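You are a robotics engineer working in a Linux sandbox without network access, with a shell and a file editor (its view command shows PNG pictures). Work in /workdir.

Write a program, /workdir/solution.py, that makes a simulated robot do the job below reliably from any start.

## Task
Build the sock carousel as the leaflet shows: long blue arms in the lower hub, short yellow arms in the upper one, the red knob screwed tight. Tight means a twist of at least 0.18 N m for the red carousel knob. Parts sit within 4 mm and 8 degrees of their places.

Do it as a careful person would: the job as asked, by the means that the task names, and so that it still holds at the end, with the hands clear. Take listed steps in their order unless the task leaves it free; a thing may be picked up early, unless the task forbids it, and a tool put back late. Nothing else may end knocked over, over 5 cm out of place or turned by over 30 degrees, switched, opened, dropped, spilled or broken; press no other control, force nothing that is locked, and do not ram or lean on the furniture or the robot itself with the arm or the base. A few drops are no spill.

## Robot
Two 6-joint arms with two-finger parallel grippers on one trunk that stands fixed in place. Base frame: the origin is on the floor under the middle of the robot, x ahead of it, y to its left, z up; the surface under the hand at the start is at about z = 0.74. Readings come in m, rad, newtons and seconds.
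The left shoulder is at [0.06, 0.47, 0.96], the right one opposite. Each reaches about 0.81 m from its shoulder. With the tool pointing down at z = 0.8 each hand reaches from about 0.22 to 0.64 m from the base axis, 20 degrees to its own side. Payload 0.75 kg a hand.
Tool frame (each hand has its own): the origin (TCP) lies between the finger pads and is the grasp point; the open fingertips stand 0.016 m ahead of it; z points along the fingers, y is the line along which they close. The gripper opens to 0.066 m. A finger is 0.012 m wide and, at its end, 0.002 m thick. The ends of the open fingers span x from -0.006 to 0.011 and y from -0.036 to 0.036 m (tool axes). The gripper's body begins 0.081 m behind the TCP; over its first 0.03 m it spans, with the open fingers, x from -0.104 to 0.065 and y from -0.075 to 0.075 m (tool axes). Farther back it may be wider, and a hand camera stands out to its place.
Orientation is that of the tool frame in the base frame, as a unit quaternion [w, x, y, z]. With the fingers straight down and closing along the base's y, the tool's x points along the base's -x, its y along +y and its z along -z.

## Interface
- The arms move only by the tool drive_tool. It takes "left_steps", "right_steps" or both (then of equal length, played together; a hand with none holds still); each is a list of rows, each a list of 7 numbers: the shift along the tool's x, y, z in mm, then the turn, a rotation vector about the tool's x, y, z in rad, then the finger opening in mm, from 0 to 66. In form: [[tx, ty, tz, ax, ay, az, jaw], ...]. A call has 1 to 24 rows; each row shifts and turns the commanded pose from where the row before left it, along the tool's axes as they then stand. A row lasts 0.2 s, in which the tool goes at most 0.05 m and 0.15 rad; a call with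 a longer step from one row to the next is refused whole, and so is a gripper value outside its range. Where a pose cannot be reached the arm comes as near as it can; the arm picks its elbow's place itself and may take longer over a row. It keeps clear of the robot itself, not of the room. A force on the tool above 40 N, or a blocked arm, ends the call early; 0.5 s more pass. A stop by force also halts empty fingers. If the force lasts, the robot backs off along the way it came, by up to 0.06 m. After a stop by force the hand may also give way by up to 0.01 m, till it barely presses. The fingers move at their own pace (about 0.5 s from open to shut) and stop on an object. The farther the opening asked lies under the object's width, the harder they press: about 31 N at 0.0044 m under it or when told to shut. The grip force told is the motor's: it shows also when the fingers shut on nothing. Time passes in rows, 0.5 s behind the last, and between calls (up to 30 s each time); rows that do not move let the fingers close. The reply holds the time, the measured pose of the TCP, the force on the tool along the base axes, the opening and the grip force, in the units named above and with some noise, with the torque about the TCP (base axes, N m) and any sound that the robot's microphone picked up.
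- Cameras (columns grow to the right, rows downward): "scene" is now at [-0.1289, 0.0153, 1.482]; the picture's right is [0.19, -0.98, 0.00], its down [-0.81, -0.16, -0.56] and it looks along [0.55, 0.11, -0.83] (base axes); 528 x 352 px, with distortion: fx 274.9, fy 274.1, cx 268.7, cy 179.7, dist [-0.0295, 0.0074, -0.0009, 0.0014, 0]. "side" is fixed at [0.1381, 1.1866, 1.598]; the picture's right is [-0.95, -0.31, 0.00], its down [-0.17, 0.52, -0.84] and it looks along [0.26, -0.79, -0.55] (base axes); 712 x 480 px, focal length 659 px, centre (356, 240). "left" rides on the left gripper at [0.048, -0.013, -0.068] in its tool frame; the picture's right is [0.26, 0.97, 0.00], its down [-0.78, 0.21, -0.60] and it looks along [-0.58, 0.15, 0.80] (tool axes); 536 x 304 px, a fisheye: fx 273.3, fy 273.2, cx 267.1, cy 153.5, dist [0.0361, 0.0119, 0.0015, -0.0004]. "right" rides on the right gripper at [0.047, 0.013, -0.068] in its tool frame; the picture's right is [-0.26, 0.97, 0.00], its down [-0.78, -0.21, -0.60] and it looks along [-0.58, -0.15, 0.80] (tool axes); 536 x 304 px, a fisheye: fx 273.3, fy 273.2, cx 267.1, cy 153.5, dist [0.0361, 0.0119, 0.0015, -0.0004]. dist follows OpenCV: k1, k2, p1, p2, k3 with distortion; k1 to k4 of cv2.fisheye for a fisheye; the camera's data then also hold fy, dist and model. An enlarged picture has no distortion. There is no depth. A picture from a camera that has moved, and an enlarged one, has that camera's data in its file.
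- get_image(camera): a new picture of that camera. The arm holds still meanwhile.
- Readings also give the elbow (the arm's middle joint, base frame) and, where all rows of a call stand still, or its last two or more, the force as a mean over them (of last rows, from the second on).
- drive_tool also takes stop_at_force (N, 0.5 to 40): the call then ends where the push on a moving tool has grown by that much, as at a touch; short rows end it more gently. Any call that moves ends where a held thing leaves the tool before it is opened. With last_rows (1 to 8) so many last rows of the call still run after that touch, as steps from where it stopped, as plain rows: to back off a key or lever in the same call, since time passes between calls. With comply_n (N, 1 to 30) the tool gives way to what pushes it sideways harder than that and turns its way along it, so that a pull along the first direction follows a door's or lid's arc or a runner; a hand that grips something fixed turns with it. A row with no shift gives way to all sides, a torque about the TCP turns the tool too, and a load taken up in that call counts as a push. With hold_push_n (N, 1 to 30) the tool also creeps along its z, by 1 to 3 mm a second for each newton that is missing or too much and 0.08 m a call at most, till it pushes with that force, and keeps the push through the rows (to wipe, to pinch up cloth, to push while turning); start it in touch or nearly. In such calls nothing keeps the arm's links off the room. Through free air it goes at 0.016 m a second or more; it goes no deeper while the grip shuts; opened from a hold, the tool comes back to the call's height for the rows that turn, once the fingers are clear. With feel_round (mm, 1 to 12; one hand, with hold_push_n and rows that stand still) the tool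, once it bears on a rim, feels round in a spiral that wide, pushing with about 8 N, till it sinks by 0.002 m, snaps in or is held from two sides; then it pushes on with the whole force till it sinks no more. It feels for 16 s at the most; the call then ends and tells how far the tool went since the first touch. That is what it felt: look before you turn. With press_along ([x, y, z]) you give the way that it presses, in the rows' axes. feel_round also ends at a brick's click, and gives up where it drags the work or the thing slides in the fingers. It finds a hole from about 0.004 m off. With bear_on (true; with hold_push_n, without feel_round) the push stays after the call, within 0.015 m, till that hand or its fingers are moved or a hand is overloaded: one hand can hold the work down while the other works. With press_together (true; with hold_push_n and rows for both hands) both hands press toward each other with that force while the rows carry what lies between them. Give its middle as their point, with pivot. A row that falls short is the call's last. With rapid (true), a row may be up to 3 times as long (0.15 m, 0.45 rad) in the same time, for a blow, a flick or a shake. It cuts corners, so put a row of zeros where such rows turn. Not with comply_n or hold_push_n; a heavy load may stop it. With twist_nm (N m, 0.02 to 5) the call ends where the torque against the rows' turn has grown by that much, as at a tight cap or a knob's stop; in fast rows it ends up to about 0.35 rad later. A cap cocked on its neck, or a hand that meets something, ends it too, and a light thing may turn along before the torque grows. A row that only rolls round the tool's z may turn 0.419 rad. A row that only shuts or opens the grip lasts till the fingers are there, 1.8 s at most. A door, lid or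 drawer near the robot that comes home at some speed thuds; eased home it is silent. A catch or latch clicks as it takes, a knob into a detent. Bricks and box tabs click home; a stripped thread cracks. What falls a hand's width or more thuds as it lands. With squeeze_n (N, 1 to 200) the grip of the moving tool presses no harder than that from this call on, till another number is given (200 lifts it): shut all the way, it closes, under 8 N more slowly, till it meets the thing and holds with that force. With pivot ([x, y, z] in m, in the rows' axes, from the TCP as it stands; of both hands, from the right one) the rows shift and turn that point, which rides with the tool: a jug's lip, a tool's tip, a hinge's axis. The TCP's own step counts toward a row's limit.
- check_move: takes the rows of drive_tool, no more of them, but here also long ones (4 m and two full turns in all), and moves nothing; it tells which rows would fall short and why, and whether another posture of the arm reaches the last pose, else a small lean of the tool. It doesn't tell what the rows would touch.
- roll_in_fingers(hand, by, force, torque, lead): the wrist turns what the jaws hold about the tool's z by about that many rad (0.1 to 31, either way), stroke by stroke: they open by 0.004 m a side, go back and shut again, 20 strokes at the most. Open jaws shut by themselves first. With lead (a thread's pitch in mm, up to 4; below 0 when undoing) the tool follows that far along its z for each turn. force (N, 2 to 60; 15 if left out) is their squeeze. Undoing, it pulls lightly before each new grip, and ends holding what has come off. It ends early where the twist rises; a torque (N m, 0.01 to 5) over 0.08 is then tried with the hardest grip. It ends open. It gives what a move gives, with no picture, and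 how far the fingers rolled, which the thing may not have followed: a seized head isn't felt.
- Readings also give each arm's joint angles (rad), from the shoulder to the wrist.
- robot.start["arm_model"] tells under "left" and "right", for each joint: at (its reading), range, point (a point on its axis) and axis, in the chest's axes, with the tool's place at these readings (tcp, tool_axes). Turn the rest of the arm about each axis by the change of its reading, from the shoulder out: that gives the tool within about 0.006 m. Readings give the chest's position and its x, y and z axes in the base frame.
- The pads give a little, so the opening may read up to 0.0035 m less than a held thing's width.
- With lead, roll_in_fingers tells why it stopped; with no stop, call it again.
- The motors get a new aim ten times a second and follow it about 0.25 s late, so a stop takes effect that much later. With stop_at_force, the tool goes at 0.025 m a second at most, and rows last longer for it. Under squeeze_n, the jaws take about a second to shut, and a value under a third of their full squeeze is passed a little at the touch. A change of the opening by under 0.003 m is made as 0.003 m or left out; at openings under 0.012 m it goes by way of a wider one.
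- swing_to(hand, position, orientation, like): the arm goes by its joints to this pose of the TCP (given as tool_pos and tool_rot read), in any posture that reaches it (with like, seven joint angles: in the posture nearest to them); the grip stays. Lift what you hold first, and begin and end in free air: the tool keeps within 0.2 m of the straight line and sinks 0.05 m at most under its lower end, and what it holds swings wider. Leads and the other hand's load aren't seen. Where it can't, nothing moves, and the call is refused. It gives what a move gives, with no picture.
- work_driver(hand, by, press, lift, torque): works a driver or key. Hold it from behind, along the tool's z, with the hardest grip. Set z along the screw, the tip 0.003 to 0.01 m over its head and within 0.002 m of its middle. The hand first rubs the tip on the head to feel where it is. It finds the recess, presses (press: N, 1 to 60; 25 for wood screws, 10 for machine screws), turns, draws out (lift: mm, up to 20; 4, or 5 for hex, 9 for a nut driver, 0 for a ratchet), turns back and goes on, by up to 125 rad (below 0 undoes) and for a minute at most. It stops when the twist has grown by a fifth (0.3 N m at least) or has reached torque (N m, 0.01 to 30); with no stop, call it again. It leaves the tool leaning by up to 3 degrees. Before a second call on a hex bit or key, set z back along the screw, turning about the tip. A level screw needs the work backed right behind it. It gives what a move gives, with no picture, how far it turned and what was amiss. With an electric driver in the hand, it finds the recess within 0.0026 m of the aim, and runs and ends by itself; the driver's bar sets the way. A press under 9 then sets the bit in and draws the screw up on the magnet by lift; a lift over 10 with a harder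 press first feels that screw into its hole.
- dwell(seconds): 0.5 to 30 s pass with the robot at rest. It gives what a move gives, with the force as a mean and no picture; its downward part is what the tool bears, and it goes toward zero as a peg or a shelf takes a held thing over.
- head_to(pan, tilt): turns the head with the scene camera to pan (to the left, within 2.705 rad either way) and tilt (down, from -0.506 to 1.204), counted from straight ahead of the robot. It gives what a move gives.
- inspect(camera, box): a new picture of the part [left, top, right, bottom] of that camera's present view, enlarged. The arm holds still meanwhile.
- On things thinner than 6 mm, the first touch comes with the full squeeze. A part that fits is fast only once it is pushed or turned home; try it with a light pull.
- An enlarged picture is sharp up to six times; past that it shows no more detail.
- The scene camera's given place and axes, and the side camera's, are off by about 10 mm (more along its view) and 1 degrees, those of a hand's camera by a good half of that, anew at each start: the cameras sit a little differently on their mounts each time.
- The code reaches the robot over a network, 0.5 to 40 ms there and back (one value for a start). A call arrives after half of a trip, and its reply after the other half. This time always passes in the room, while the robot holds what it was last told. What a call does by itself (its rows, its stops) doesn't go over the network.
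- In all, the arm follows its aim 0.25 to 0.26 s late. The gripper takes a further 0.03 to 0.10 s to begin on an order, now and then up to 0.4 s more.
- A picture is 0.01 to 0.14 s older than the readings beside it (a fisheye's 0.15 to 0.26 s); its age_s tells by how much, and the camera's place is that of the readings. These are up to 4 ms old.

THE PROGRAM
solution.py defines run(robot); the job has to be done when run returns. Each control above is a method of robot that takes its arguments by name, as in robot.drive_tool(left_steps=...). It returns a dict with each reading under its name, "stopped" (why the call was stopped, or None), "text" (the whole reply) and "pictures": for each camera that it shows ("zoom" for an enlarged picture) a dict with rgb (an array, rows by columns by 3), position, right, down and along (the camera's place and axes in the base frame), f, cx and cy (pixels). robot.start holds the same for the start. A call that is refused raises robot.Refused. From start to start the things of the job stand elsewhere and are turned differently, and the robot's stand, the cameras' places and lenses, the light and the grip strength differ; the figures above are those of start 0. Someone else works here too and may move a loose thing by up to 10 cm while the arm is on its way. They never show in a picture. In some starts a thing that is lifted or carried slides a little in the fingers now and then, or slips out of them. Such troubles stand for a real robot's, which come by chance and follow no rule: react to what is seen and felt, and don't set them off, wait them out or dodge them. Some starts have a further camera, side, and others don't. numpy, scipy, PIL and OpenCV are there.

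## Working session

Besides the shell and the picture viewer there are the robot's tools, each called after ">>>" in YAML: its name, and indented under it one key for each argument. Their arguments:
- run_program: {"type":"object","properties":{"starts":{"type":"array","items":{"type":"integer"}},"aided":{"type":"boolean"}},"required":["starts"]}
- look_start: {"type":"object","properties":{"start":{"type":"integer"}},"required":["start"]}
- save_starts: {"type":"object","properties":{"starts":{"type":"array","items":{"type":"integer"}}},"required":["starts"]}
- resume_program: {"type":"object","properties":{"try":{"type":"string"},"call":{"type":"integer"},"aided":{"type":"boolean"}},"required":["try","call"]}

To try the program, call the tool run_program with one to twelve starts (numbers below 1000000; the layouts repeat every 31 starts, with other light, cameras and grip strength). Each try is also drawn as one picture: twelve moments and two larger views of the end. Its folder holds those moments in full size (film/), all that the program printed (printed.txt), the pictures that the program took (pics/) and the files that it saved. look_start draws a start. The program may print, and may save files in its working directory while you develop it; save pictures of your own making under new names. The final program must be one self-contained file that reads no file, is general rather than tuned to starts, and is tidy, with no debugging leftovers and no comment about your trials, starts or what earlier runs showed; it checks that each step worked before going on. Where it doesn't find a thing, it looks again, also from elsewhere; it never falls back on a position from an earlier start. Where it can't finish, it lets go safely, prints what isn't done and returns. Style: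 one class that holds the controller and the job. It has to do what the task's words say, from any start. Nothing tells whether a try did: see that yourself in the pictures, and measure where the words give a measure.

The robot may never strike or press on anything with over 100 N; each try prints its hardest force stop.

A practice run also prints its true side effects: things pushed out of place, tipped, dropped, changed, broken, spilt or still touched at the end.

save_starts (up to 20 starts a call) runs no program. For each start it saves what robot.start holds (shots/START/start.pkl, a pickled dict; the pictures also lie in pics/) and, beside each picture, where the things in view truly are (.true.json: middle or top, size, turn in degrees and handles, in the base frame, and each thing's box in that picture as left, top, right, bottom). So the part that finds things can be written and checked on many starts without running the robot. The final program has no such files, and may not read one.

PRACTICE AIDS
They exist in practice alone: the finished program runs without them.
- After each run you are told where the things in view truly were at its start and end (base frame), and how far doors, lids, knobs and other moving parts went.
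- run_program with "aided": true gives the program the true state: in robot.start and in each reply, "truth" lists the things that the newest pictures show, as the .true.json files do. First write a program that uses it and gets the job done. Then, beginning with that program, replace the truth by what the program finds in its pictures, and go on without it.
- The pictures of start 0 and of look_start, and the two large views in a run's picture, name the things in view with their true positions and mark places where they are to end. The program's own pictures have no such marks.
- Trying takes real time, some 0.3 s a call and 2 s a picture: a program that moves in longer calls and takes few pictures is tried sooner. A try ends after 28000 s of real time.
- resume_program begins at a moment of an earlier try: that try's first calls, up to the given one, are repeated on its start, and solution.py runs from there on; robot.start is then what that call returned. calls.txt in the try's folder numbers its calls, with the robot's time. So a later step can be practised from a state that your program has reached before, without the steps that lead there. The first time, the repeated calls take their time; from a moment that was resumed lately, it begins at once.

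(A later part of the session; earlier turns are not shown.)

```bash
cd /workdir && cat src/40_motion.py
```

```text
class CarouselBuilder:
    """Finds the parts, calibrates both arms on them, and builds the carousel."""

    def __init__(self, robot):
        self.robot, self.troubles = robot, (RuntimeError, robot.Refused)
        self.hands = self.left, self.right = [self.new_hand(name) for name in ("left", "right")]
        self.things, self.boards, self.sightings, self.lost = [], [], [], []
        self.front, self.eye, self.foot, self.site = np.array([300.0, 0, TABLE]), None, None, None
        self.sides, self.settled = np.array([-580.0, 580]), False
        self.random, self.daring, self.sag = np.random.default_rng(0), 0, 0
        self.note(robot.start)

    def new_hand(self, name):
        start = self.robot.start
        hand = hand_from(start["arm_model"][name], np.array(start["chest position"]))
        hand.name, hand.side = name, np.sign(hand.shoulder[1])
        hand.mount = hand.nominal = inv(tool_reading(start, name)) @ camera_pose(start["pictures"][name])
        hand.offset, hand.band, hand.slack = np.zeros(6), np.zeros((2, 6)), np.zeros(6)
        hand.aim = hand.held = hand.grip = hand.grasp = hand.exit = None
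        hand.jaw, hand.span = 66.0, 0
        return hand

    # ------------------------------------------------------------------------ moving

    def note(self, reply):
        """Takes over the readings of a reply."""
        self.reply, self.rested = reply, False
        for hand in self.hands:
            joints = hand.zero + hand.sign * np.degrees(reply[hand.name + "_joint angles"])[hand.moving]
            hand.read = joints + joint_step(hand, joints, gap(forward(hand, joints), tool_reading(reply, hand.name)), 2)
            hand.width = reply[hand.name + "_width"] * 1000
            self.update(hand)

    def check(self, reply):
        """Takes over the reply to a move, and raises if the move was cut short or a part slipped out."""
        self.note(reply)
        for hand in self.hands:
            if hand.held and hand.width < hand.span - 4:
                thing, hand.held = hand.held, None
                self.miss(thing, "slipped out of the fingers")
        if reply["stopped"] or " short" in reply["text"]:
            raise RuntimeError(reply["stopped"] or "a move fell short")

    def miss(self, thing, why):
        self.things.remove(thing)
        self.lost.append(thing)
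        raise RuntimeError("the %s %s" % (thing.name, why))

    def update(self, hand):
        hand.q = hand.read + hand.offset
        hand.pose = forward(hand, hand.q)
        if hand.held:
            hand.held.pose = hand.pose @ hand.grip

    def rest(self):
        if not self.rested:
            self.check(self.robot.dwell(seconds=0.5))
            self.rested = True

    def lead(self, hand, q, way):
        """The command that brings the joints to q against sag and friction when they move the given ways."""
        low, high = friction_band(hand, q) + hand.band
        return q - hand.offset + (low + high) / 2 + way * (high - low) / 2

    def learn(self, hand, moved):
        """Learns the friction from where the joints that moved freely came to rest."""
        for joint in np.flatnonzero(np.abs(moved) > 0.05):
            way = np.sign(moved[joint])
            miss = np.clip((hand.aim - self.lead(hand, hand.q, way))[joint], -0.4, 0.4)
            hand.band[:, joint] += miss * np.array([0.3, 0.15])[::-int(way)]

    def swing(self, hand, q):
        """One move along a straight line in joint space."""
        way = np.clip((q - hand.q) / 0.3, -1, 1)
        aim = np.clip(self.lead(hand, q, way), hand.low, hand.high)
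        pose, like = forward(hand, aim), np.zeros(7)
        like[hand.moving] = np.radians((aim - hand.zero) * hand.sign)
        self.check(self.robot.swing_to(
            hand=hand.name, position=(pose[:3, 3] / 1000).tolist(), like=like.tolist(),
            orientation=np.roll(Rotation.from_matrix(pose[:3, :3]).as_quat(), 1).tolist()))
        hand.aim, hand.slack = aim, way * self.play(hand)

    def drive(self, hand, aims):
        """Plays commanded joint angles as rows."""
        rows, pose = [], forward(hand, hand.aim)
        for aim in aims:
            first, goal = pose, forward(hand, aim)
            step = gap(first, goal)
            count = int(max(norm(step[:3]) / 45, norm(step[3:]) / 0.14)) + 1
            for k in range(1, count + 1):
                following = between(first, goal, k / count)
                rows.append([*gap(pose, following).tolist(), float(hand.jaw)])
                pose = following
        for k in range(0, len(rows), 24):
            self.check(self.robot.drive_tool(**{hand.name + "_steps": rows[k:k + 24]}))
        hand.aim = aims[-1]

    def follow(self, hand, path, free=True):
        """Moves through joint angles, a row for each."""
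        before = hand.q
        ways = np.clip(np.diff([before, *path], axis=0) * len(path) / 0.2, -1, 1)
        self.drive(hand, [self.lead(hand, q, way) for q, way in zip([before, *path], [ways[0], *ways])])
        hand.slack = ways[-1] * self.play(hand)
        if free:
            self.learn(hand, (hand.q - before) * (ways[-1] == np.sign(hand.q - before)))

    def play(self, hand):
        """Half the width of the band in which each joint sticks."""
        low, high = friction_band(hand, hand.q) + hand.band
        return np.maximum(high - low, 0.1) / 2

    def shift(self, hand, vector, pitch=4.0):
        """Shifts the command without turning it, which the arm follows more finely than a turn."""
        command, before = forward(hand, hand.aim), hand.q
        options = postures(hand, at(*vector) @ command)
        if not options:
            raise RuntimeError("a shift is out of reach")
        count = min(int(norm(vector) / pitch) + 1, 24)
        row = [*(command[:3, :3].T @ vector / count).tolist(), 0, 0, 0, float(hand.jaw)]
        self.check(self.robot.drive_tool(**{hand.name + "_steps": [row] * count}))
        aim = min(options, key=lambda option: np.abs(option - hand.aim).max())
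        moved, play = hand.q - before, self.play(hand)
        hand.slack = np.clip(hand.slack + aim - hand.aim - moved, -play, play)
        along = (np.abs(moved) > 0.08) & (moved * (aim - hand.aim) > 0)
        hand.slack[along], hand.aim = (np.sign(moved) * play)[along], aim

    def creep(self, hand, point, target, pitch=4.0):
        """Shifts the command so that a point of the tool's frame gets to a target, taking up the joints' play."""
        motion, play = jacobian(hand, hand.q), self.play(hand)
        effect = hand.pose[:3, :3] @ (adjoint(at(*point)) @ motion)[:3]
        rates = np.transpose([joint_step(hand, hand.q, np.r_[axis, 0, 0, 0]) for axis in hand.pose[:3, :3]])
        vector = error = target - carry(hand.pose, point)
        for _ in range(80):
            taken = hand.slack + rates @ vector
            vector = vector + 0.4 * (error - effect @ (taken - np.clip(taken, -play, play)))
        self.shift(hand, vector, pitch)
        return target - carry(hand.pose, point)

    def line(self, hand, q, goal, pitch):
        """Joint angles along the straight line from a posture to a tool pose, or None."""
        first, path = forward(hand, q), []
        step = gap(first, goal)
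        count = int(max(norm(step[:3]), norm(step[3:]) * 150) / pitch) + 1
        for k in range(1, count + 1):
            options = postures(hand, between(first, goal, k / count))
            q, last = min(options, key=lambda option: np.abs(option - q).max(), default=q + 360), q
            if np.abs(q - last).max() > 4 + pitch or (q < hand.low + 1).any() or (q > hand.high - 1).any():
                return None
            path.append(q)
        return path

    def glide(self, hand, goal, pitch=12, free=True):
        """Moves the tool straight to a pose, a pitch in mm for each row."""
        path = self.line(hand, hand.q, goal, pitch)
        if path is None:
            raise RuntimeError("a straight move is out of reach")
        self.follow(hand, path, free)

    def set_jaw(self, hand, opening, squeeze=200):
        hand.jaw = opening
        self.note(self.robot.drive_tool(**{hand.name + "_steps": [[0, 0, 0, 0, 0, 0, float(opening)]] * 2},
                                        squeeze_n=squeeze))

    def open(self, hand):
        if min(hand.jaw, hand.width + 2) < 66:
            self.set_jaw(hand, 66)

    # ------------------------------------------------------------------------ keeping clear

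    def obstacles(self, hand, but=(), other=None):
        """Points on all that a hand could meet, with the other hand in a posture or where it is."""
        clouds = [carry(thing.pose, thing.shape.points) for thing in self.things + self.boards
                  if thing is not hand.held and thing not in but]
        return np.vstack([*clouds, LEAFLET_ROOM + self.front, self.arm_points(self.other(hand), other)])

    def arm_points(self, hand, q=None):
        _, elbow, _, tool = links(hand, hand.q if q is None else q)
        return np.vstack([carry(tool, hand_points(opening(hand))), carry(elbow, FOREARM_POINTS)])

    def other(self, hand):
        return self.right if hand is self.left else self.left

    def floor(self, points):
        """The height of the table, a board or the robot's stand under points, less the sag of the thing to be taken."""
        level = np.where(points[:, 0] < STAND_FRONT, STAND_TOP, TABLE)
        for board in self.boards:
            over = (np.abs(carry(inv(board.pose), points)[:, :2]) < board.shape.half).all(1)
            level[over] = TABLE + BOARD_TOP
        return level + self.sag

    def clearance(self, hand, q, cloud, jaw, load=None, limit=60.0):
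        """The least room that the arm, its hand and what it carries have in a posture."""
        _, elbow, wrist, tool = links(hand, q)
        bodies = hand_bodies(jaw, load)
        room = room_round(bodies, carry(inv(tool), cloud), limit)
        corners = np.vstack([carry(tool @ pose, piece.corners) - pad * UP for pose, piece, pad in bodies]
                            + [wrist[:3, 3] - WRIST_RADIUS * UP])
        along = carry(inv(elbow), cloud)
        along[:, 2] -= np.clip(along[:, 2], 0, hand.fore)
        return min(room, (corners[:, 2] - self.floor(corners)).min(), norm(along, axis=1).min() - WRIST_RADIUS)

    def room(self, hand, q, cloud):
        """The clearance of a hand as it is, with what it holds."""
        return self.clearance(hand, q, cloud, opening(hand), hand.held and Record(shape=hand.held.shape, grip=hand.grip))

    def passable(self, hand, a, b, cloud, margin):
        """Whether the line in joint space keeps a margin, which may be less near its ends."""
        poses = [forward(hand, a + (b - a) * share) for share in np.linspace(0, 1, 5)]
        length = sum(norm(gap(p, q) * (1, 1, 1, 130, 130, 130)) for p, q in zip(poses, poses[1:])) + 1
        first, last, done = self.room(hand, a, cloud), self.room(hand, b, cloud), 8
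        while done < length:
            spare = self.room(hand, a + (b - a) * done / length, cloud) - min(
                margin, first - 3 + 0.15 * done, last - 3 + 0.15 * (length - done))
            if spare < 0:
                return False
            done += 10 + spare
        return last > 0

    def shifted(self, hand, q, shifts):
        """The postures next to one in which the tool is shifted, as far as there are any."""
        found = []
        for shift in shifts:
            options = postures(hand, at(*shift) @ forward(hand, q))
            options = [option for option in options if (option > hand.low + 3).all() and (option < hand.high - 3).all()]
            found += sorted(options, key=lambda option: np.abs(option - q).max())[:1]
        return found

    def ways_out(self, hand, q, cloud):
        """Postures above and behind one, and beside it where there is most room."""
        pose = forward(hand, q)
        home = unit((hand.shoulder - pose[:3, 3]) * (1, 1, 0))
        shifts = [rise * UP + back * home for rise, back in ((60, 0), (130, 30), (60, 90), (220, 90))]
        found = self.shifted(hand, q, [*shifts, 10 * UP - 70 * pose[:3, 2]])
        if self.room(hand, q, cloud) < 25:
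            aside = max(self.shifted(hand, q, ring(40, 15, 12)), default=q, key=lambda via: self.room(hand, (q + via) / 2, cloud))
            found += [aside, *self.shifted(hand, aside, shifts[1:])]
        return found

    def route(self, hand, goal, margin=25, scatter=0):
        """Postures through which the hand gets to a goal in free air, or None."""
        cloud = self.obstacles(hand)
        if self.passable(hand, hand.q, goal, cloud, margin):
            return [goal]
        park = self.park_posture(hand)
        vias = [via for q in (hand.q, goal, (hand.q + goal) / 2) for via in self.ways_out(hand, q, cloud)]
        vias += [via for q in (hand.q, goal) for via in self.shifted(hand, q, self.random.normal(15 * UP, 45, (scatter, 3)))]
        vias += [park, np.r_[park[:5], hand.q[5]], np.r_[park[:5], goal[5]]]
        nodes = [hand.q, goal, *(via for via in vias if self.room(hand, via, cloud) > margin)]
        pace = np.array([1, 1, 1, 0.5, 0.5, 0.3])
        costs = np.array([[np.abs((a - b) * pace).max() + 15 for b in nodes] for a in nodes])
        costs[0, 1], checked = np.inf, set()
        while True:
            lengths, previous = dijkstra(costs, indices=0, return_predecessors=True)
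            if np.isinf(lengths[1]):
                return None
            way = [1]
            while way[0]:
                way.insert(0, previous[way[0]])
            for i, j in zip(way, way[1:]):
                if (i, j) not in checked and not self.passable(hand, nodes[i], nodes[j], cloud, margin):
                    costs[i, j] = np.inf
                    break
                checked.add((i, j))
            else:
                return [nodes[i] for i in way[1:]]

    def travel(self, hand, goal, polite=True):
        """Goes to a posture through free air; the other hand makes way if it has to and is empty."""
        other = self.other(hand)
        polite = polite and not other.held and np.abs(other.q - self.park_posture(other)).max() > 5
        crowded = polite and self.room(hand, goal, self.arm_points(other)) < 24
        way = None if crowded else self.route(hand, goal)
        if way is None and polite:
            self.park(other)
        way = way or self.route(hand, goal) or self.route(hand, goal, 10) or self.route(hand, goal, 10, 20)
        if way is None:
            raise RuntimeError("no free way for the %s hand" % hand.name)
        for goal in way:
            self.leg(hand, goal)

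    def leg(self, hand, goal):
        """Follows a line in joint space, in halves where the robot would not take it in one swing."""
        places = np.array([forward(hand, q)[:3, 3] for q in np.linspace(hand.q, goal, 9)])
        bulge = norm(places - np.linspace(places[0], places[-1], 9), axis=1).max()
        if bulge < 130 and places[:, 2].min() > min(places[0, 2], places[-1, 2]) - 30:
            try:
                return self.swing(hand, goal)
            except self.robot.Refused:
                if np.abs(goal - hand.q).max() < 15:
                    raise
        self.leg(hand, (hand.q + goal) / 2)
        self.leg(hand, goal)

    def park_posture(self, hand):
        return inverse(hand, at(300, hand.shoulder[1] + 60 * hand.side, 1030) @ rz(15 * hand.side) @ ry(170))

    def park(self, hand):
        if np.abs(hand.q - self.park_posture(hand)).max() > 3:
            self.travel(hand, self.park_posture(hand), False)
```

```bash
cd /workdir && cat src/75_placing.py
```

```text
    # ------------------------------------------------------------------------ fitting a part

    def stack(self):
        """The foot and the round parts that are on its rod, from below."""
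        return [self.thing(name) for name in SEATS if any(thing.name == name and thing.fitted for thing in self.things)]

    def restack(self, work):
        """Makes all that is built follow one of its parts."""
        base = work.pose[:3, 3] - (SEATS[work.name] + work.proud) * UP
        for part in self.stack():
            part.pose = placed(part.pose, base + (SEATS[part.name] + part.proud) * UP)
            for k, arm in part.arms.items():
                arm.pose = at(z=arm.proud) @ slot_pose(part.pose, k)

    def built(self, *but):
        return screens_of([thing for thing in self.things if thing.fitted and thing not in but])

    def watch(self, hand, task, side, unlike):
        """Takes the other hand's camera to where it sees a task from a new side, out of the working hand's way."""
        viewer = self.other(hand)
        bearing = heading(viewer.shoulder - task.work.pose[:3, 3]) + 35 * side + self.daring * self.random.normal()
        self.open(viewer)
        for span in 190, 300:
            q = self.viewpoint(viewer, task.points(), span, bearing, task.rise, extra=self.arm_points(hand, task.way.low),
                               screens=self.screens(hand) + self.built(task.work), unlike=unlike)
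            if q is not None:
                return self.travel(viewer, q)
        raise RuntimeError("no place from which to watch")

    def view(self, hand, task):
        shot = self.snap(self.other(hand), task.points())
        shot.doubt, shot.screens = (3, 0.3), shot.screens + self.built(task.work)
        return shot

    def observe(self, hand, task, shots, steady=False):
        """Measures the held part against the work, which may be taken as steady; False if one does not show."""
        part, work = (Record(shape=thing.shape, pose=thing.pose) for thing in (hand.held, task.work))
        poses, doubt = self.pivots(hand)
        register([part, work], [[pose, work.pose] for pose in poses], shots, 14, 0.1 if steady else 0.02)
        upright = task.work.shape.kind != "hub"
        if not steady:
            shifts = block(*[np.arange(-12, 13, 2)] * 3) if len(shots) > 1 else across(shots[0], work, 12)
            work.pose = best_move(work, shots, shifts, (0,) if upright else (0, -4, 4, -9, 9), [part])
        fit([part, work], [doubt, spread(0.05 if steady else 4, 0.1 if upright else (1, 1, 4))], shots, (12, 8, 5, 3, 2, 2))
        if min(body.match for body in (part, work, *shots)) < 0.52 - self.daring / 100:
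            return False
        if part.shape.kind == "arm" and not steady and tenon_shown(part, shots) < -0.5:
            return False
        self.set_pose(hand.held, part.pose)
        task.work.pose = work.pose
        self.restack(task.work)
        return True

    def align(self, hand, task, side):
        """Brings the tip of the held part to just above its goal, as seen from two sides."""
        part, shots = hand.held, []
        for _ in range(4):
            self.watch(hand, task, side, shots)
            side = -side
            if not self.observe(hand, task, shots + [self.view(hand, task)]):
                shots = []
                continue
            turn = np.degrees(norm(gap(part.pose, task.goal())[3:]))
            if shots and turn < 3:
                for height in 6, 4, 3, 2.2, 1.5:
                    miss = self.creep(hand, carry(hand.grip, task.tip), carry(task.goal(), task.tip) + height * UP)
                    if height < 5 and norm(miss[:2]) < 0.6:
                        break
                return True
            if turn > 1:
                self.glide(hand, at(z=20) @ task.goal() @ inv(hand.grip), 4)
            self.creep(hand, carry(hand.grip, task.tip), carry(task.goal(), task.tip) + 11 * UP)
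            shots = [self.view(hand, task)]
        return False

    def depth(self, hand, task):
        """Looks how far the held part has gone into its place."""
        if not self.observe(hand, task, [self.view(hand, task)], True):
            return -np.inf
        miss = carry(task.goal(), task.tip) - carry(hand.held.pose, task.tip)
        return miss[2] if norm(miss[:2]) < 7 else -np.inf

    def sink(self, hand, tip, steps, wiggle=True, aim=None):
        """Lowers the held part by steps, feeling round where it catches; False if it is held up."""
        point = carry(hand.grip, tip)
        aim = carry(hand.pose, point) if aim is None else aim
        for step in steps:
            here = carry(hand.pose, point)
            aim, lag = np.r_[(aim[:2] + here[:2]) / 2, here[2] - step], max(2.2, 0.4 * step)
            self.creep(hand, point, aim)
            circle = np.vstack([np.zeros(3), ring(2.5, 0, 4), carry(rz(45), ring(4, 0, 4)), np.zeros(3)])
            for sideways in np.diff(circle, axis=0) if wiggle else ():
                if carry(hand.pose, point)[2] - aim[2] < lag:
                    break
                self.shift(hand, sideways, 2)
            if carry(hand.pose, point)[2] - aim[2] >= lag:
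                return False
        return True

    def enter(self, hand, task):
        """Takes the held part to the work and so far into its place that it cannot get out sideways."""
        part = hand.held
        self.travel(hand, task.way.q)
        part.task = task
        for side in 1, -1.5, 0.6:
            if self.align(hand, task, side * task.side) and task.start(part.pose[2, 3] - task.goal()[2, 3]):
                return
            self.lift_clear(hand)
            self.measure_grip(hand)
        raise RuntimeError("the %s does not go in" % part.name)

    def lift_clear(self, hand):
        part = hand.held
        self.glide(hand, at(z=max(part.task.goal()[2, 3] + 25 - part.pose[2, 3], 3)) @ hand.pose, 8, False)

    def height_of(self, part, task, shot):
        """How far above its place a picture shows a part, or None; brings the turn of a hub up to date."""
        base, place, arm = task.base, task.place(), part.shape.kind == "arm"
        turns = range(-8, 9, 4) if arm else range(-36, 36, 6) if part.shape.kind == "hub" else (0,)
        spins = [base.pose @ rz(turn) @ inv(base.pose) for turn in turns]
        pair = seen, below = Record(shape=part.shape, pose=place), Record(shape=base.shape, pose=base.pose)
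        shot.doubt, shot.screens = (3, 0.3), shot.screens + self.built(base, part)
        register(pair, [[at(z=z) @ spin @ place, spin @ base.pose if arm else base.pose]
                        for spin in spins for z in (0, 5, 10)], [shot])
        fit(pair, [spread((0.1, 0.1, 3), (1, 1, 3)), spread(0.05, (0.2, 0.2, 3))], [shot], (10, 7, 5, 3, 2))
        if min(seen.match, below.match + 0.15) < 0.5:
            return None
        part.pose = placed(seen.pose, place[:3, 3])
        base.pose = placed(below.pose, base.pose[:3, 3])
        return (seen.pose - place)[2, 3] - (below.pose - base.pose)[2, 3]

    def confirm(self, part):
        """Looks whether a part is in the place it was meant for, and how far it stands proud of it."""
        task = part.task
        base, viewer, place = task.base, self.other(task.hand), task.place()
        points = np.vstack([carry(place, part.shape.key), carry(base.pose, base.shape.key)])
        points = points[points[:, 2] < place[2, 3] + part.shape.height + 1]
        for hand, rise in (viewer, 28), (task.hand, 35), (viewer, 50):
            self.open(hand)
            shot = self.look(hand, points, 220, heading(hand.shoulder - base.pose[:3, 3]) + self.daring * self.random.normal(),
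                             rise, 15, screens=self.screens(self.other(hand)) + self.built(base, part))
            height = shot and self.height_of(part, task, shot)
            if height is not None and -4 < height < task.leeway:
                self.count_fitted(part, height if part.shape.kind in ("arm", "knob") else 0)
                return True
        return False

    def count_fitted(self, part, proud):
        part.fitted, part.proud = True, max(proud, 0)
        if part.shape.kind == "arm":
            part.task.base.arms[part.task.way.slot] = part
        self.restack(part.task.base)

    def leave_in_place(self, hand):
        """Lets go of a part that has been fitted, and looks whether it stays."""
        part = hand.held
        self.let_go(hand)
        if not self.confirm(part):
            self.miss(part, "is not in its place")

    # ------------------------------------------------------------------------ the round parts

    def way_down(self, hand, grip, jaw, seat):
        """The best posture from which to lower a round part along the rod, and how far above its seat it has to go free."""
        loose = [thing for thing in self.things if not thing.fitted]
        cloud, best = self.obstacles(hand, loose, self.park_posture(self.other(hand))), Record(cost=np.inf)
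        for bearing in range(0, 360, 15):
            top, bottom = (placed(rz(bearing), self.foot.pose[:3, 3] + z * UP) @ inv(grip) for z in (ROD_TOP + 25, seat))
            q = self.fine(hand, top)
            if q is None or strain(q) > best.cost:
                continue
            for fall in range(0, max(ROD_TOP - seat - 19, 1), 6):
                low = self.fine(hand, at(z=fall) @ bottom)
                if low is not None and self.clearance(hand, low, cloud, jaw, None, 8) > 4:
                    cost = fall / 2 + strain(q) + strain(low) / 2 + np.abs(low - q).max() / 10
                    if cost < best.cost and self.line(hand, q, at(z=fall) @ bottom, 20):
                        best = Record(cost=cost, q=q, fall=fall, low=low)
                    break
        return best

    def onto_rod(self, part, steps):
        """Fetches a round part and slides it on the rod's end; gives the hand that still holds it."""
        seat, costs, knob = SEATS[part.name], {}, part.name == "knob"

        def later(hand, grasp):
            if (hand.name, grasp.style) not in costs:
                costs[hand.name, grasp.style] = self.way_down(hand, grasp.grip, min(66, grasp.width + 10), seat).cost
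            return costs[hand.name, grasp.style]

        def upright(height):
            return placed(swing_onto(part.pose[:3, 2], UP) @ part.pose, carry(self.foot.pose, height * UP))

        def start(above):
            return (self.sink(hand, np.zeros(3), [above + 3, *steps], aim=upright(ROD_TOP)[:3, 3])
                    and (not knob or self.depth(hand, task) > 1.5))

        hand = self.fetch(part, later)
        way = self.way_down(hand, hand.grip, min(66, hand.width + 11), seat)
        if way.cost == np.inf:
            raise RuntimeError("the %s is held the wrong way" % part.name)
        base = self.stack()[-1]
        task = Record(
            hand=hand, way=way, work=base if knob else self.foot, base=base, tip=np.zeros(3), start=start, side=1,
            rise=10, leeway=13 if knob else 5, goal=lambda: upright(ROD_TOP), place=lambda: upright(seat),
            points=lambda: carry(self.foot.pose, lathe((28, ROD_TOP - 35), (25, ROD_TOP + 50))))
        self.enter(hand, task)
        return hand

    def add_round(self, name):
        """Slides a round part down the rod to its seat."""
        part = self.thing(name)
        if part.fitted:
            return
        hand = self.onto_rod(part, [7, 7] if name == "cover" else [7, 7, 7])
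        depth = part.pose[2, 3] - part.task.place()[2, 3] - part.task.way.fall - 5
        if depth > 30:
            self.park(self.other(hand))
        count = max(int(depth / 16), 0) + 1
        if self.sink(hand, np.zeros(3), [depth / count] * count):
            self.sink(hand, np.zeros(3), [5], False)
        self.leave_in_place(hand)

    # ------------------------------------------------------------------------ the knob

    def set_knob(self):
        """Stands the knob on the thread."""
        knob = self.thing("knob")
        if not knob.fitted:
            hand = self.onto_rod(knob, [])
            self.sink(hand, np.zeros(3), [2, 2], False)
            self.relax(hand)
            self.leave_in_place(hand)

    def over_knob(self, knob):
        """Brings the nearer hand, open, round the knob from straight above."""
        hand = self.nearest_first(knob)[0]
        self.park(self.other(hand))
        self.open(hand)
        q = inverse(hand, at(*knob.pose[:3, 3] + KNOB_GRIP * UP) @ ry(180), 1)
        if q is None:
            raise RuntimeError("the knob is out of reach")
        q[5] = -STROKE / 2
        home = unit((hand.shoulder - knob.pose[:3, 3]) * (1, 1, 0))
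        hand.exit = self.shifted(hand, q, [32 * UP + back * home for back in range(0, 61, 10)])[0]
        self.travel(hand, hand.exit)
        self.glance(hand, knob)
        self.glide(hand, placed(forward(hand, q), knob.pose[:3, 3] + KNOB_GRIP * UP))
        return hand

    def grip_knob(self, hand, knob, roll):
        """Shuts the hand on the knob, with the wrist rolled to an angle and its axis in the knob's."""
        self.set_jaw(hand, 44)
        q = inverse(hand, placed(ry(180), hand.pose[:3, 3]), 0)
        self.swing(hand, np.r_[(hand.q if q is None else q)[:5], roll])
        self.refit(hand, knob, 0.5)
        for _ in range(3):
            if norm(self.creep(hand, np.zeros(3), knob.pose[:3, 3] + KNOB_GRIP * UP) * (1, 1, 0.4)) < 0.8:
                break
        self.set_jaw(hand, 0)
        if abs(hand.width - HOLDS["knob"][20]) > 4:
            raise RuntimeError("the knob was missed")

    def roll(self, hand, degrees, push, **stops):
        """Rolls the wrist while pushing down; True if the call was stopped."""
        count = int(abs(degrees) / 20) + 1
        rows = [[0, 0, 0, 0, 0, float(np.radians(degrees) / count), 0]] * count
        self.note(self.robot.drive_tool(**{hand.name + "_steps": rows}, hold_push_n=push, **stops))
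        return bool(self.reply["stopped"])

    def leave_knob(self, hand, knob):
        """Takes the hand off the knob and looks whether the knob is down on the cover."""
        self.open(hand)
        self.swing(hand, hand.q)
        self.swing(hand, np.r_[hand.exit[:5], hand.q[5]])
        if not self.confirm(knob):
            knob.fitted = False
            self.miss(knob, "is not on the rod")
        if knob.proud > 1.5:
            raise RuntimeError("the knob is not down on the cover")

    def run_knob_down(self):
        """Turns the knob till it resists; after a setback it first backs it off, in case it was cocked."""
        self.set_knob()
        knob = self.thing("knob")
        hand = self.over_knob(knob)
        if self.daring and knob.proud > 5:
            self.grip_knob(hand, knob, STROKE / 2)
            self.roll(hand, -STROKE, 3)
        for _ in range(10):
            self.grip_knob(hand, knob, -STROKE / 2)
            if self.roll(hand, STROKE, 4, twist_nm=TWIST / 2):
                break
            knob.pose = at(z=-PITCH * STROKE / 360) @ knob.pose
        self.leave_knob(hand, knob)

    def tighten_knob(self):
        """Turns the knob by small steps up to its twist, pushing so hard that the foot does not turn along."""
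        knob = self.thing("knob")
        hand = self.over_knob(knob)
        for push in 16, 23, 30:
            self.grip_knob(hand, knob, -STROKE / 2)
            twists = [0, 0]
            while len(twists) < 22 and np.mean(twists[-2:]) < TWIST and not self.roll(hand, 4, push):
                twists.append(abs(self.reply[hand.name + "_wrist_torque"][2]))
            if np.mean(twists[-2:]) >= TWIST:
                return self.leave_knob(hand, knob)
        raise RuntimeError("the knob does not get tight")

    # ------------------------------------------------------------------------ the foot

    def choose_site(self):
        """The best place to which the foot can slide: one hand has to reach its top from straight above."""
        here = self.foot.pose[:3, 3]
        sites = np.vstack([here, block(self.front[0] + np.arange(60, 200, 7), np.arange(-240, 241, 8), (here[2],))])
        ways = np.linspace(here, sites, 12)[..., :2]

        def room(*things):
            return cKDTree(np.vstack([carry(thing.pose, thing.shape.points)[:, :2] for thing in things])).query(ways)[0]

        near, far = np.sort([norm((sites - hand.shoulder)[:, :2], axis=1) for hand in self.hands], axis=0)
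        boards, moved = room(*self.boards), norm(sites - here, axis=1)
        costs = (5 * np.maximum(near - 520, 0) + np.maximum(far - 600, 0) / 3 + moved / 20 + 15 * (moved > 0)
                 + 2 * np.maximum(self.front[0] + 80 - sites[:, 0], 0) + 1000 * (boards.min(0) < min(84, boards[0, 0] - 1)))
        for part in self.loose(self.left) + self.loose(self.right):
            apart = room(part)
            costs += 8 * (apart.min(0) < 90) + 8 * (apart[-1] < 160)
        return sites[np.argmin(costs)]

    def off_way(self, points):
        """How far points lie to the side of the foot's way to its site."""
        way = np.linspace(self.foot.pose[:3, 3], self.site, 20)
        return cKDTree(way[:, :2]).query(points[:, :2])[0]

    def shaded(self, part):
        """Whether a part could not be taken once the arms hang round the rod."""
        apart = norm((carry(part.pose, part.shape.points) - self.site)[:, :2], axis=1).min()
        if not 160 < apart < 230:
            return apart < 230
        self.things.append(Record(name="canopy", shape=SHAPES["canopy"], pose=at(*self.site)))
        plan = self.plan_take(part)
        self.things.pop()
        return plan is None

    def make_room(self):
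        """Moves the parts away that lie in the foot's way, or are needed late and would then be under the arms."""
        parts = sorted(self.loose(self.left) + self.loose(self.right), key=self.urgency)
        early = [next((part for part in parts if part.name == name), None) for name in ("post", "blue hub", "blue arm")]
        for part in parts:
            if self.off_way(carry(part.pose, part.shape.points)).min() < 86 or part not in early and self.shaded(part):
                if self.plan_take(part):
                    self.examine_or_miss(part)
                    self.move_aside(part)

    def set_foot(self):
        """Gets the foot to a good site with room round it; chooses the site anew if the foot was moved off it."""
        if self.site is None or self.settled and norm((self.foot.pose[:3, 3] - self.site)[:2]) > 30:
            self.site, self.settled = self.choose_site(), False
        if not self.settled:
            self.make_room()
            self.slide_foot()
            self.settled = True

    def slide_foot(self):
        """Slides the foot to its site, by its rod."""
        foot = self.foot
        self.find_foot()
        shift = (self.site - foot.pose[:3, 3]) * (1, 1, 0)
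        if norm(shift) < 9:
            return
        built = [thing for thing in self.things if thing.fitted]
        clouds = {hand: self.obstacles(hand, built, self.park_posture(self.other(hand))) for hand in self.hands}

        def later(hand, grasp):
            way = [self.fine(hand, at(*shift * share) @ foot.pose @ grasp.tool) for share in (1, 0.5)]
            if not 30 < grasp.style[1] < 85 or any(q is None or self.clearance(hand, q, clouds[hand], 30) < 8 for q in way):
                return np.inf
            return abs(way[0][3]) / 10 + abs(grasp.style[1] - 65) / 5 + grasp.middle[2] / 15

        plans = filter(None, (self.choose_grasp(hand, foot, later) for hand in self.hands))
        plan = min(plans, key=lambda plan: plan.cost, default=None)
        if plan is None:
            raise RuntimeError("the foot cannot be taken")
        self.take(foot, plan, 20)
        hand = plan.hand
        goal = at(*shift) @ hand.pose
        self.glide(hand, at(z=4) @ goal, 6, False)
        self.shift(hand, (goal[:3, 3] - hand.pose[:3, 3]) * (1, 1, 0))
        self.relax(hand)
        foot.pose = at(*foot.pose[:2, 3], TABLE)
        self.restack(foot)
        self.let_go(hand, 20)
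        self.park(hand)
        self.find_foot()
        if norm((self.site - foot.pose[:3, 3])[:2]) > 14 + self.daring:
            raise RuntimeError("the foot did not get to its site")

    def find_foot(self, least=0):
        """Looks with the scene camera whether the foot stands more than a least distance off its place."""
        foot = self.foot
        shot = self.overview(carry(foot.pose, foot.shape.key), 25)
        shot.screens = shot.screens + self.built(foot)
        seen = Record(shape=foot.shape, pose=at(*foot.pose[:2, 3], TABLE))
        if self.locate(seen, shot, 25, doubt=((8, 8, 1), 0.1)) < 0.45:
            loose = [thing for thing in self.things if not thing.fitted]
            known, self.things = self.things, loose
            seen = self.search("foot", [self.overview(TABLE_VIEW)], self.area(0))
            self.things = known
        if seen.match > 0.4 and norm((seen.pose - foot.pose)[:3, 3]) > least:
            foot.pose = seen.pose
            self.restack(foot)
```

```bash
cd /workdir && cat src/80_arms.py src/90_job.py
```

```text
    # ------------------------------------------------------------------------ the arms

    def ways_in(self, hand, grip, hub, headings):
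        """For each heading at which an arm with this grip can be put into a hub: the cost and the postures."""
        core = np.vstack([carry(part.pose, part.shape.points) for part in self.stack()])
        ways, room = [], None
        for bearing in headings:
            tool = slot_pose(placed(rz(bearing), hub.pose[:3, 3]), 0) @ inv(grip)
            q, low = self.fine(hand, at(z=TENON + 25) @ tool), self.fine(hand, tool)
            if q is not None and low is not None and np.abs(q - low).max() < 25:
                room = room or room_round(hand_bodies(18), carry(inv(tool), core), 12)
                if room < (1.5 if hand.held else 5):
                    return []
                cramped = inverse(hand, at(z=TENON + 70) @ tool) is None
                ways.append(Record(cost=strain(q) + strain(low) / 2 + 90 / room + 40 * cramped, heading=bearing, q=q, low=low))
        return ways

    def way_in(self, hand, grip, hub, turning):
        """The best way to a free slot, if need be after turning the hub."""
        slots = {k: heading(slot_pose(hub.pose, k)[:3, 0]) for k in range(5) if k not in hub.arms}
        others = [bearing for bearing in range(0, 360, 20) if min(abs(wrap(bearing - slot)) for slot in slots.values()) > 6]
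        ways = self.ways_in(hand, grip, hub, [*slots.values(), *(others if turning and hub.arms else ())])
        for way in ways:
            way.slot = min(slots, key=lambda k: abs(wrap(way.heading - slots[k])))
            way.turn = wrap(way.heading - slots[way.slot])
            way.turn *= abs(way.turn) > 3
            way.cost += (25 + abs(way.turn) / 15) * bool(way.turn)
        return min(ways, key=lambda way: way.cost, default=Record(cost=np.inf, turn=0))

    def stroke(self, hand, hub, turn):
        """The best path for a fingertip that turns a hub by one of its arms, or None."""
        axis, best = hub.pose[:3, 3], None
        home, way = heading(axis - hand.shoulder), np.sign(turn)
        other = self.other(hand)
        cloud = self.obstacles(hand, hub.arms.values(), other.q if other.held else self.park_posture(other))
        own = np.vstack([carry(arm.pose, arm.shape.points) for arm in hub.arms.values()])
        for arm, lean, roll in itertools.product(hub.arms.values(), (0, 20, 35, 50), (0, 180)):
            radius, first = arm.shape.end - 5, heading(arm.pose[:3, 0])
            tool = rz(home) @ ry(180 - lean) @ rz(roll) @ at(-2.5, 0, -16)
            facing = np.radians(first + turn - home)
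            girth = 3.7 + 6.5 * abs(np.sin(facing)) + 3 * abs(np.cos(facing))
            bearings = np.linspace(first - 20 * way, first + turn - np.degrees(girth / radius) * way, int(abs(turn) / 5) + 6)
            poses = [at(*carry(at(*axis) @ rz(bearing), (radius, 0, 23))) @ tool for bearing in bearings]
            path = [self.fine(hand, pose) for pose in (at(z=35) @ poses[0], *poses, at(z=35) @ poses[-1])]
            if all(q is not None for q in path) and np.abs(np.diff(path, axis=0)).max() < 25:
                cost = np.mean([strain(q) for q in path]) + lean / 3 + roll / 60
                if ((best is None or cost < best.cost) and self.clearance(hand, path[1], own, 0, None, 8) > 5
                        and all(self.clearance(hand, q, cloud, 0, None, 15) > 10 for q in path)):
                    best = Record(cost=cost, hand=hand, path=path)
        return best

    def turn_hub(self, hub, turn):
        """Turns a hub by about so many degrees, or by a part of that if no more can be reached."""
        for turn in turn, turn / 2, turn - 360 * np.sign(turn), turn / 4:
            strokes = [self.stroke(hand, hub, turn) for hand in self.hands if not hand.held]
            if any(strokes):
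                break
        else:
            raise RuntimeError("the hub cannot be turned")
        stroke = min(filter(None, strokes), key=lambda stroke: stroke.cost)
        hand = stroke.hand
        self.park(self.other(hand))
        self.set_jaw(hand, 0)
        self.travel(hand, stroke.path[0])
        self.glide(hand, forward(hand, stroke.path[1]))
        self.follow(hand, stroke.path[2:-1], False)
        self.follow(hand, stroke.path[-3:-2], False)
        self.glide(hand, at(z=35) @ hand.pose)
        hub.pose = hub.pose @ rz(turn)
        self.restack(hub)
        self.find_turn(hand, hub)

    def find_turn(self, hand, hub):
        """Measures how a hub is turned, by its arms."""
        self.open(hand)
        arms, points = list(hub.arms.values()), carry(hub.pose, ring(hub.arms[min(hub.arms)].shape.end, 28, 8))
        shots = [self.look(hand, points, 270, heading(hand.shoulder - hub.pose[:3, 3]), 55, 20), self.overview(points, 20)]
        shots, first, best = [shot for shot in shots if shot], hub.pose, (-np.inf, hub.pose)
        for shot in shots:
            shot.doubt = (3, 0.2)
        for turn in range(-180, 180, 2):
            hub.pose = first @ rz(turn)
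            self.restack(hub)
            score = sum(sum(slide(thing, [shot], grid(6, 3), 4) for thing in (hub, *arms)).max() for shot in shots)
            best = max(best, (score - abs(turn) / 1000, hub.pose), key=lambda option: option[0])
        hub.pose = best[1]
        self.restack(hub)
        fit([hub, *arms], [spread(2, (1, 1, 3))] * (len(arms) + 1), shots, (16, 12, 8, 5, 3, 2))
        turns = [heading((inv(slot_pose(hub.pose, k)) @ arm.pose)[:3, 0]) for k, arm in hub.arms.items()]
        hub.pose = placed(hub.pose @ rz(np.mean(turns)), first[:3, 3])
        self.restack(hub)

    def buried(self, part):
        """Whether another loose part lies over a part."""
        own = carry(part.pose, part.shape.points)
        tree = cKDTree(own[:, :2])
        for other in self.things:
            if other is not part and not other.fitted:
                points = carry(other.pose, other.shape.points)
                apart, nearest = tree.query(points[:, :2])
                if (apart < 4).any() and np.mean((points[:, 2] - own[nearest, 2])[apart < 4]) > 0:
                    return True
        return False

    def urgency(self, part):
        """Sorts loose parts: those on top of others and near the rod come first, then the upright ones."""
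        apart = norm((carry(part.pose, part.shape.middle) - self.site)[:2])
        return (1000 * self.buried(part) - 300 * (apart < 220) + 100 * (part.pose[2, 2] < 0.7) + min(apart, 400)
                + 20 * self.daring * self.random.random())

    def add_arm(self, name, count):
        """Puts one more arm into a hub, unless it has so many, and sees that all are down in their slots."""
        hub, costs = self.thing(name), {}

        def later(hand, grasp):
            key = hand.name, grasp.style, hub.pose.tobytes()
            if key not in costs:
                upright = abs(grasp.across[1]) > 0.9 and grasp.grip[2, 2] < 0
                costs[key] = self.way_in(hand, grasp.grip, hub, True).cost + 0.3 * grasp.middle[0] if upright else np.inf
            return costs[key]

        def turn_for(plan):
            for _ in range(3):
                turn = self.way_in(plan.last, plan.final.grip, hub, True).turn
                if turn:
                    self.turn_hub(hub, turn)

        if len(hub.arms) < count:
            arms = [thing for thing in self.things if thing.name == hub.name.replace("hub", "arm") and not thing.fitted]
            arms.sort(key=self.urgency)
            self.insert(self.fetch(next(filter(self.plan_take, arms), arms[0]), later, turn_for), hub)
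        for arm in hub.arms.values():
            for _ in range(2):
                if arm.proud > 2.6:
                    self.press_home(arm)
            if arm.proud > 3.5 + self.daring / 5:
                raise RuntimeError("a %s does not go down" % arm.name)

    def insert(self, hand, hub):
        """Puts the arm in a hand into a free slot."""
        arm = hand.held
        way = self.way_in(hand, hand.grip, hub, False)
        for _ in range(2):
            if way.cost == np.inf:
                self.turn_hub(hub, self.way_in(hand, hand.grip, hub, True).turn or 36)
                way = self.way_in(hand, hand.grip, hub, False)
        if way.cost == np.inf:
            raise RuntimeError("no free slot is within reach")

        def start(above):
            self.sink(hand, task.tip, [above + 2, 4], False, carry(task.goal(), task.tip))
            depth = self.depth(hand, task)
            for enough in TENON - 2, 12:
                if 1 < depth < enough:
                    count = int((TENON + 2 - depth) / 5) + 1
                    self.sink(hand, task.tip, [(TENON + 2 - depth) / count] * count, enough < 15)
                    depth = self.depth(hand, task)
            return depth > 10

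        home = heading(self.other(hand).shoulder - hub.pose[:3, 3])
        task = Record(
            hand=hand, way=way, work=hub, base=hub, tip=-TENON * UP, start=start, rise=25, leeway=14,
            side=np.sign(wrap(way.heading - home, 180)) or 1,
            goal=lambda: slot_pose(hub.pose, way.slot) @ at(0.6, 0, TENON), place=lambda: slot_pose(hub.pose, way.slot),
            points=lambda: np.vstack([carry(hub.pose, hub.shape.key[::4]),
                                      carry(arm.pose, np.vstack([block((-6, 6), (-4, 4), (-20, -10, 10)), (70, 0, 5)]))]))
        self.enter(hand, task)
        self.relax(hand)
        self.leave_in_place(hand)

    def press_home(self, arm):
        """Presses an arm that stands proud into its slot, with the shut fingers' lowest edge over its tenon."""
        spot, options = carry(arm.pose, (5, 0, 9.5)), []
        for hand in self.hands:
            cloud = self.obstacles(hand, [arm], self.park_posture(self.other(hand)))
            for turn, lean, (roll, edge) in itertools.product(range(-75, 76, 25), (25, 40, 55), ((0, 9), (180, -4))):
                tool = at(*spot) @ rz(heading(-arm.pose[:3, 0]) + turn) @ ry(180 - lean) @ rz(roll) @ at(-edge, 0, -16)
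                low, high = self.fine(hand, tool), self.fine(hand, at(z=30) @ tool)
                if low is not None and high is not None and all(self.clearance(hand, q, cloud, 0) > 2 for q in (low, high)):
                    cost = strain(low) + abs(turn) / 5 + lean / 4 + 15 * (hand is not arm.task.hand)
                    options.append((cost + self.daring * self.random.random(), hand, high, np.array([edge, 0, 16.0])))
        if not options:
            raise RuntimeError("the %s cannot be pressed" % arm.name)
        _, hand, high, tip = min(options, key=lambda option: option[0])
        self.set_jaw(hand, 0)
        self.travel(hand, high)
        for height in 12, 6, 3:
            self.creep(hand, tip, spot + height * UP)
        self.creep(hand, tip, spot - (arm.proud + 4) * UP, 2)
        self.glide(hand, forward(hand, high))
        if not self.confirm(arm):
            arm.proud = 0

    def line_up(self):
        """Turns the yellow arms over the blue ones."""
        lower, upper = self.thing("blue hub"), self.thing("yellow hub")
        for _ in range(5):
            self.park(self.right)
            for hub in lower, upper:
                self.find_turn(self.left, hub)
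            turn = wrap(heading(lower.pose[:3, 0]) - heading(upper.pose[:3, 0]), 72)
            if abs(turn) < 2.5:
                return
            self.turn_hub(upper, turn)

    # ------------------------------------------------------------------------ the job

    def empty_hands(self):
        """Gets both hands empty, open and parked."""
        self.sag = 0
        for hand in self.hands:
            self.swing(hand, hand.q)
        for hand in self.hands:
            shared = hand.held and hand.held in (self.foot, self.other(hand).held)
            if shared or not hand.held and self.room(hand, hand.q, self.obstacles(hand)) < 10:
                self.let_go(hand)
        for hand in self.hands:
            if hand.held:
                if hand.held.task:
                    self.lift_clear(hand)
                hand.held.task = None
                self.put_down(hand)
        for hand in self.hands:
            self.park(hand)
            self.open(hand)

    def recover(self):
        """Tidies up after a setback, and finds what was lost or has moved."""
        self.empty_hands()
        if self.foot and self.foot.fitted:
            self.find_foot(7)
            for hub in self.stack():
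                if hub.arms:
                    self.find_turn(self.left, hub)
        while self.lost:
            self.find_again(self.lost[0])
        if self.site is not None:
            self.set_foot()

    def persist(self, step, *arguments):
        """Does a step; after a setback it tidies up and tries again, each time with more varied choices."""
        for attempt in range(ATTEMPTS):
            self.daring = 5 * attempt
            try:
                if attempt:
                    self.recover()
                return step(*arguments)
            except self.troubles as trouble:
                print("Setback: %s." % trouble)
        raise RuntimeError("too many setbacks")

    def prepare(self):
        for hand in self.hands:
            self.swing(hand, hand.q)
        for hand in self.hands:
            self.park(hand)
        self.calibrate_all(self.first_look())
        for hand in self.hands:
            self.survey(hand)
            self.park(hand)
        self.foot.fitted = True

    def steps(self):
        """The job's steps in the leaflet's order: what each is called, its method and its arguments."""
        yield "finding the parts", self.prepare
        yield "setting the foot", self.set_foot
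        for name in "post", "blue hub", "spool", "yellow hub":
            yield "the " + name, self.add_round, name
            for count in range(1, 6) if name.endswith("hub") else ():
                yield "arm %d of the %s" % (count, name), self.add_arm, name, count
        yield "the cover", self.add_round, "cover"
        yield "setting the knob on the rod", self.set_knob
        yield "lining the arms up", self.line_up
        yield "screwing the knob on", self.run_knob_down
        yield "tightening the knob", self.tighten_knob

    def stand_clear(self):
        """Sets down what the hands hold, and takes them away."""
        for attempt in range(3):
            self.daring = 10 * attempt
            try:
                return self.empty_hands()
            except self.troubles as trouble:
                print("Setback: %s." % trouble)

    def build(self):
        steps = list(self.steps())
        try:
            while steps:
                self.persist(*steps[0][1:])
                steps.pop(0)
        except self.troubles:
            print("Not done: %s." % ", ".join(step[0] for step in steps))
        self.stand_clear()


def run(robot):
    CarouselBuilder(robot).build()
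```

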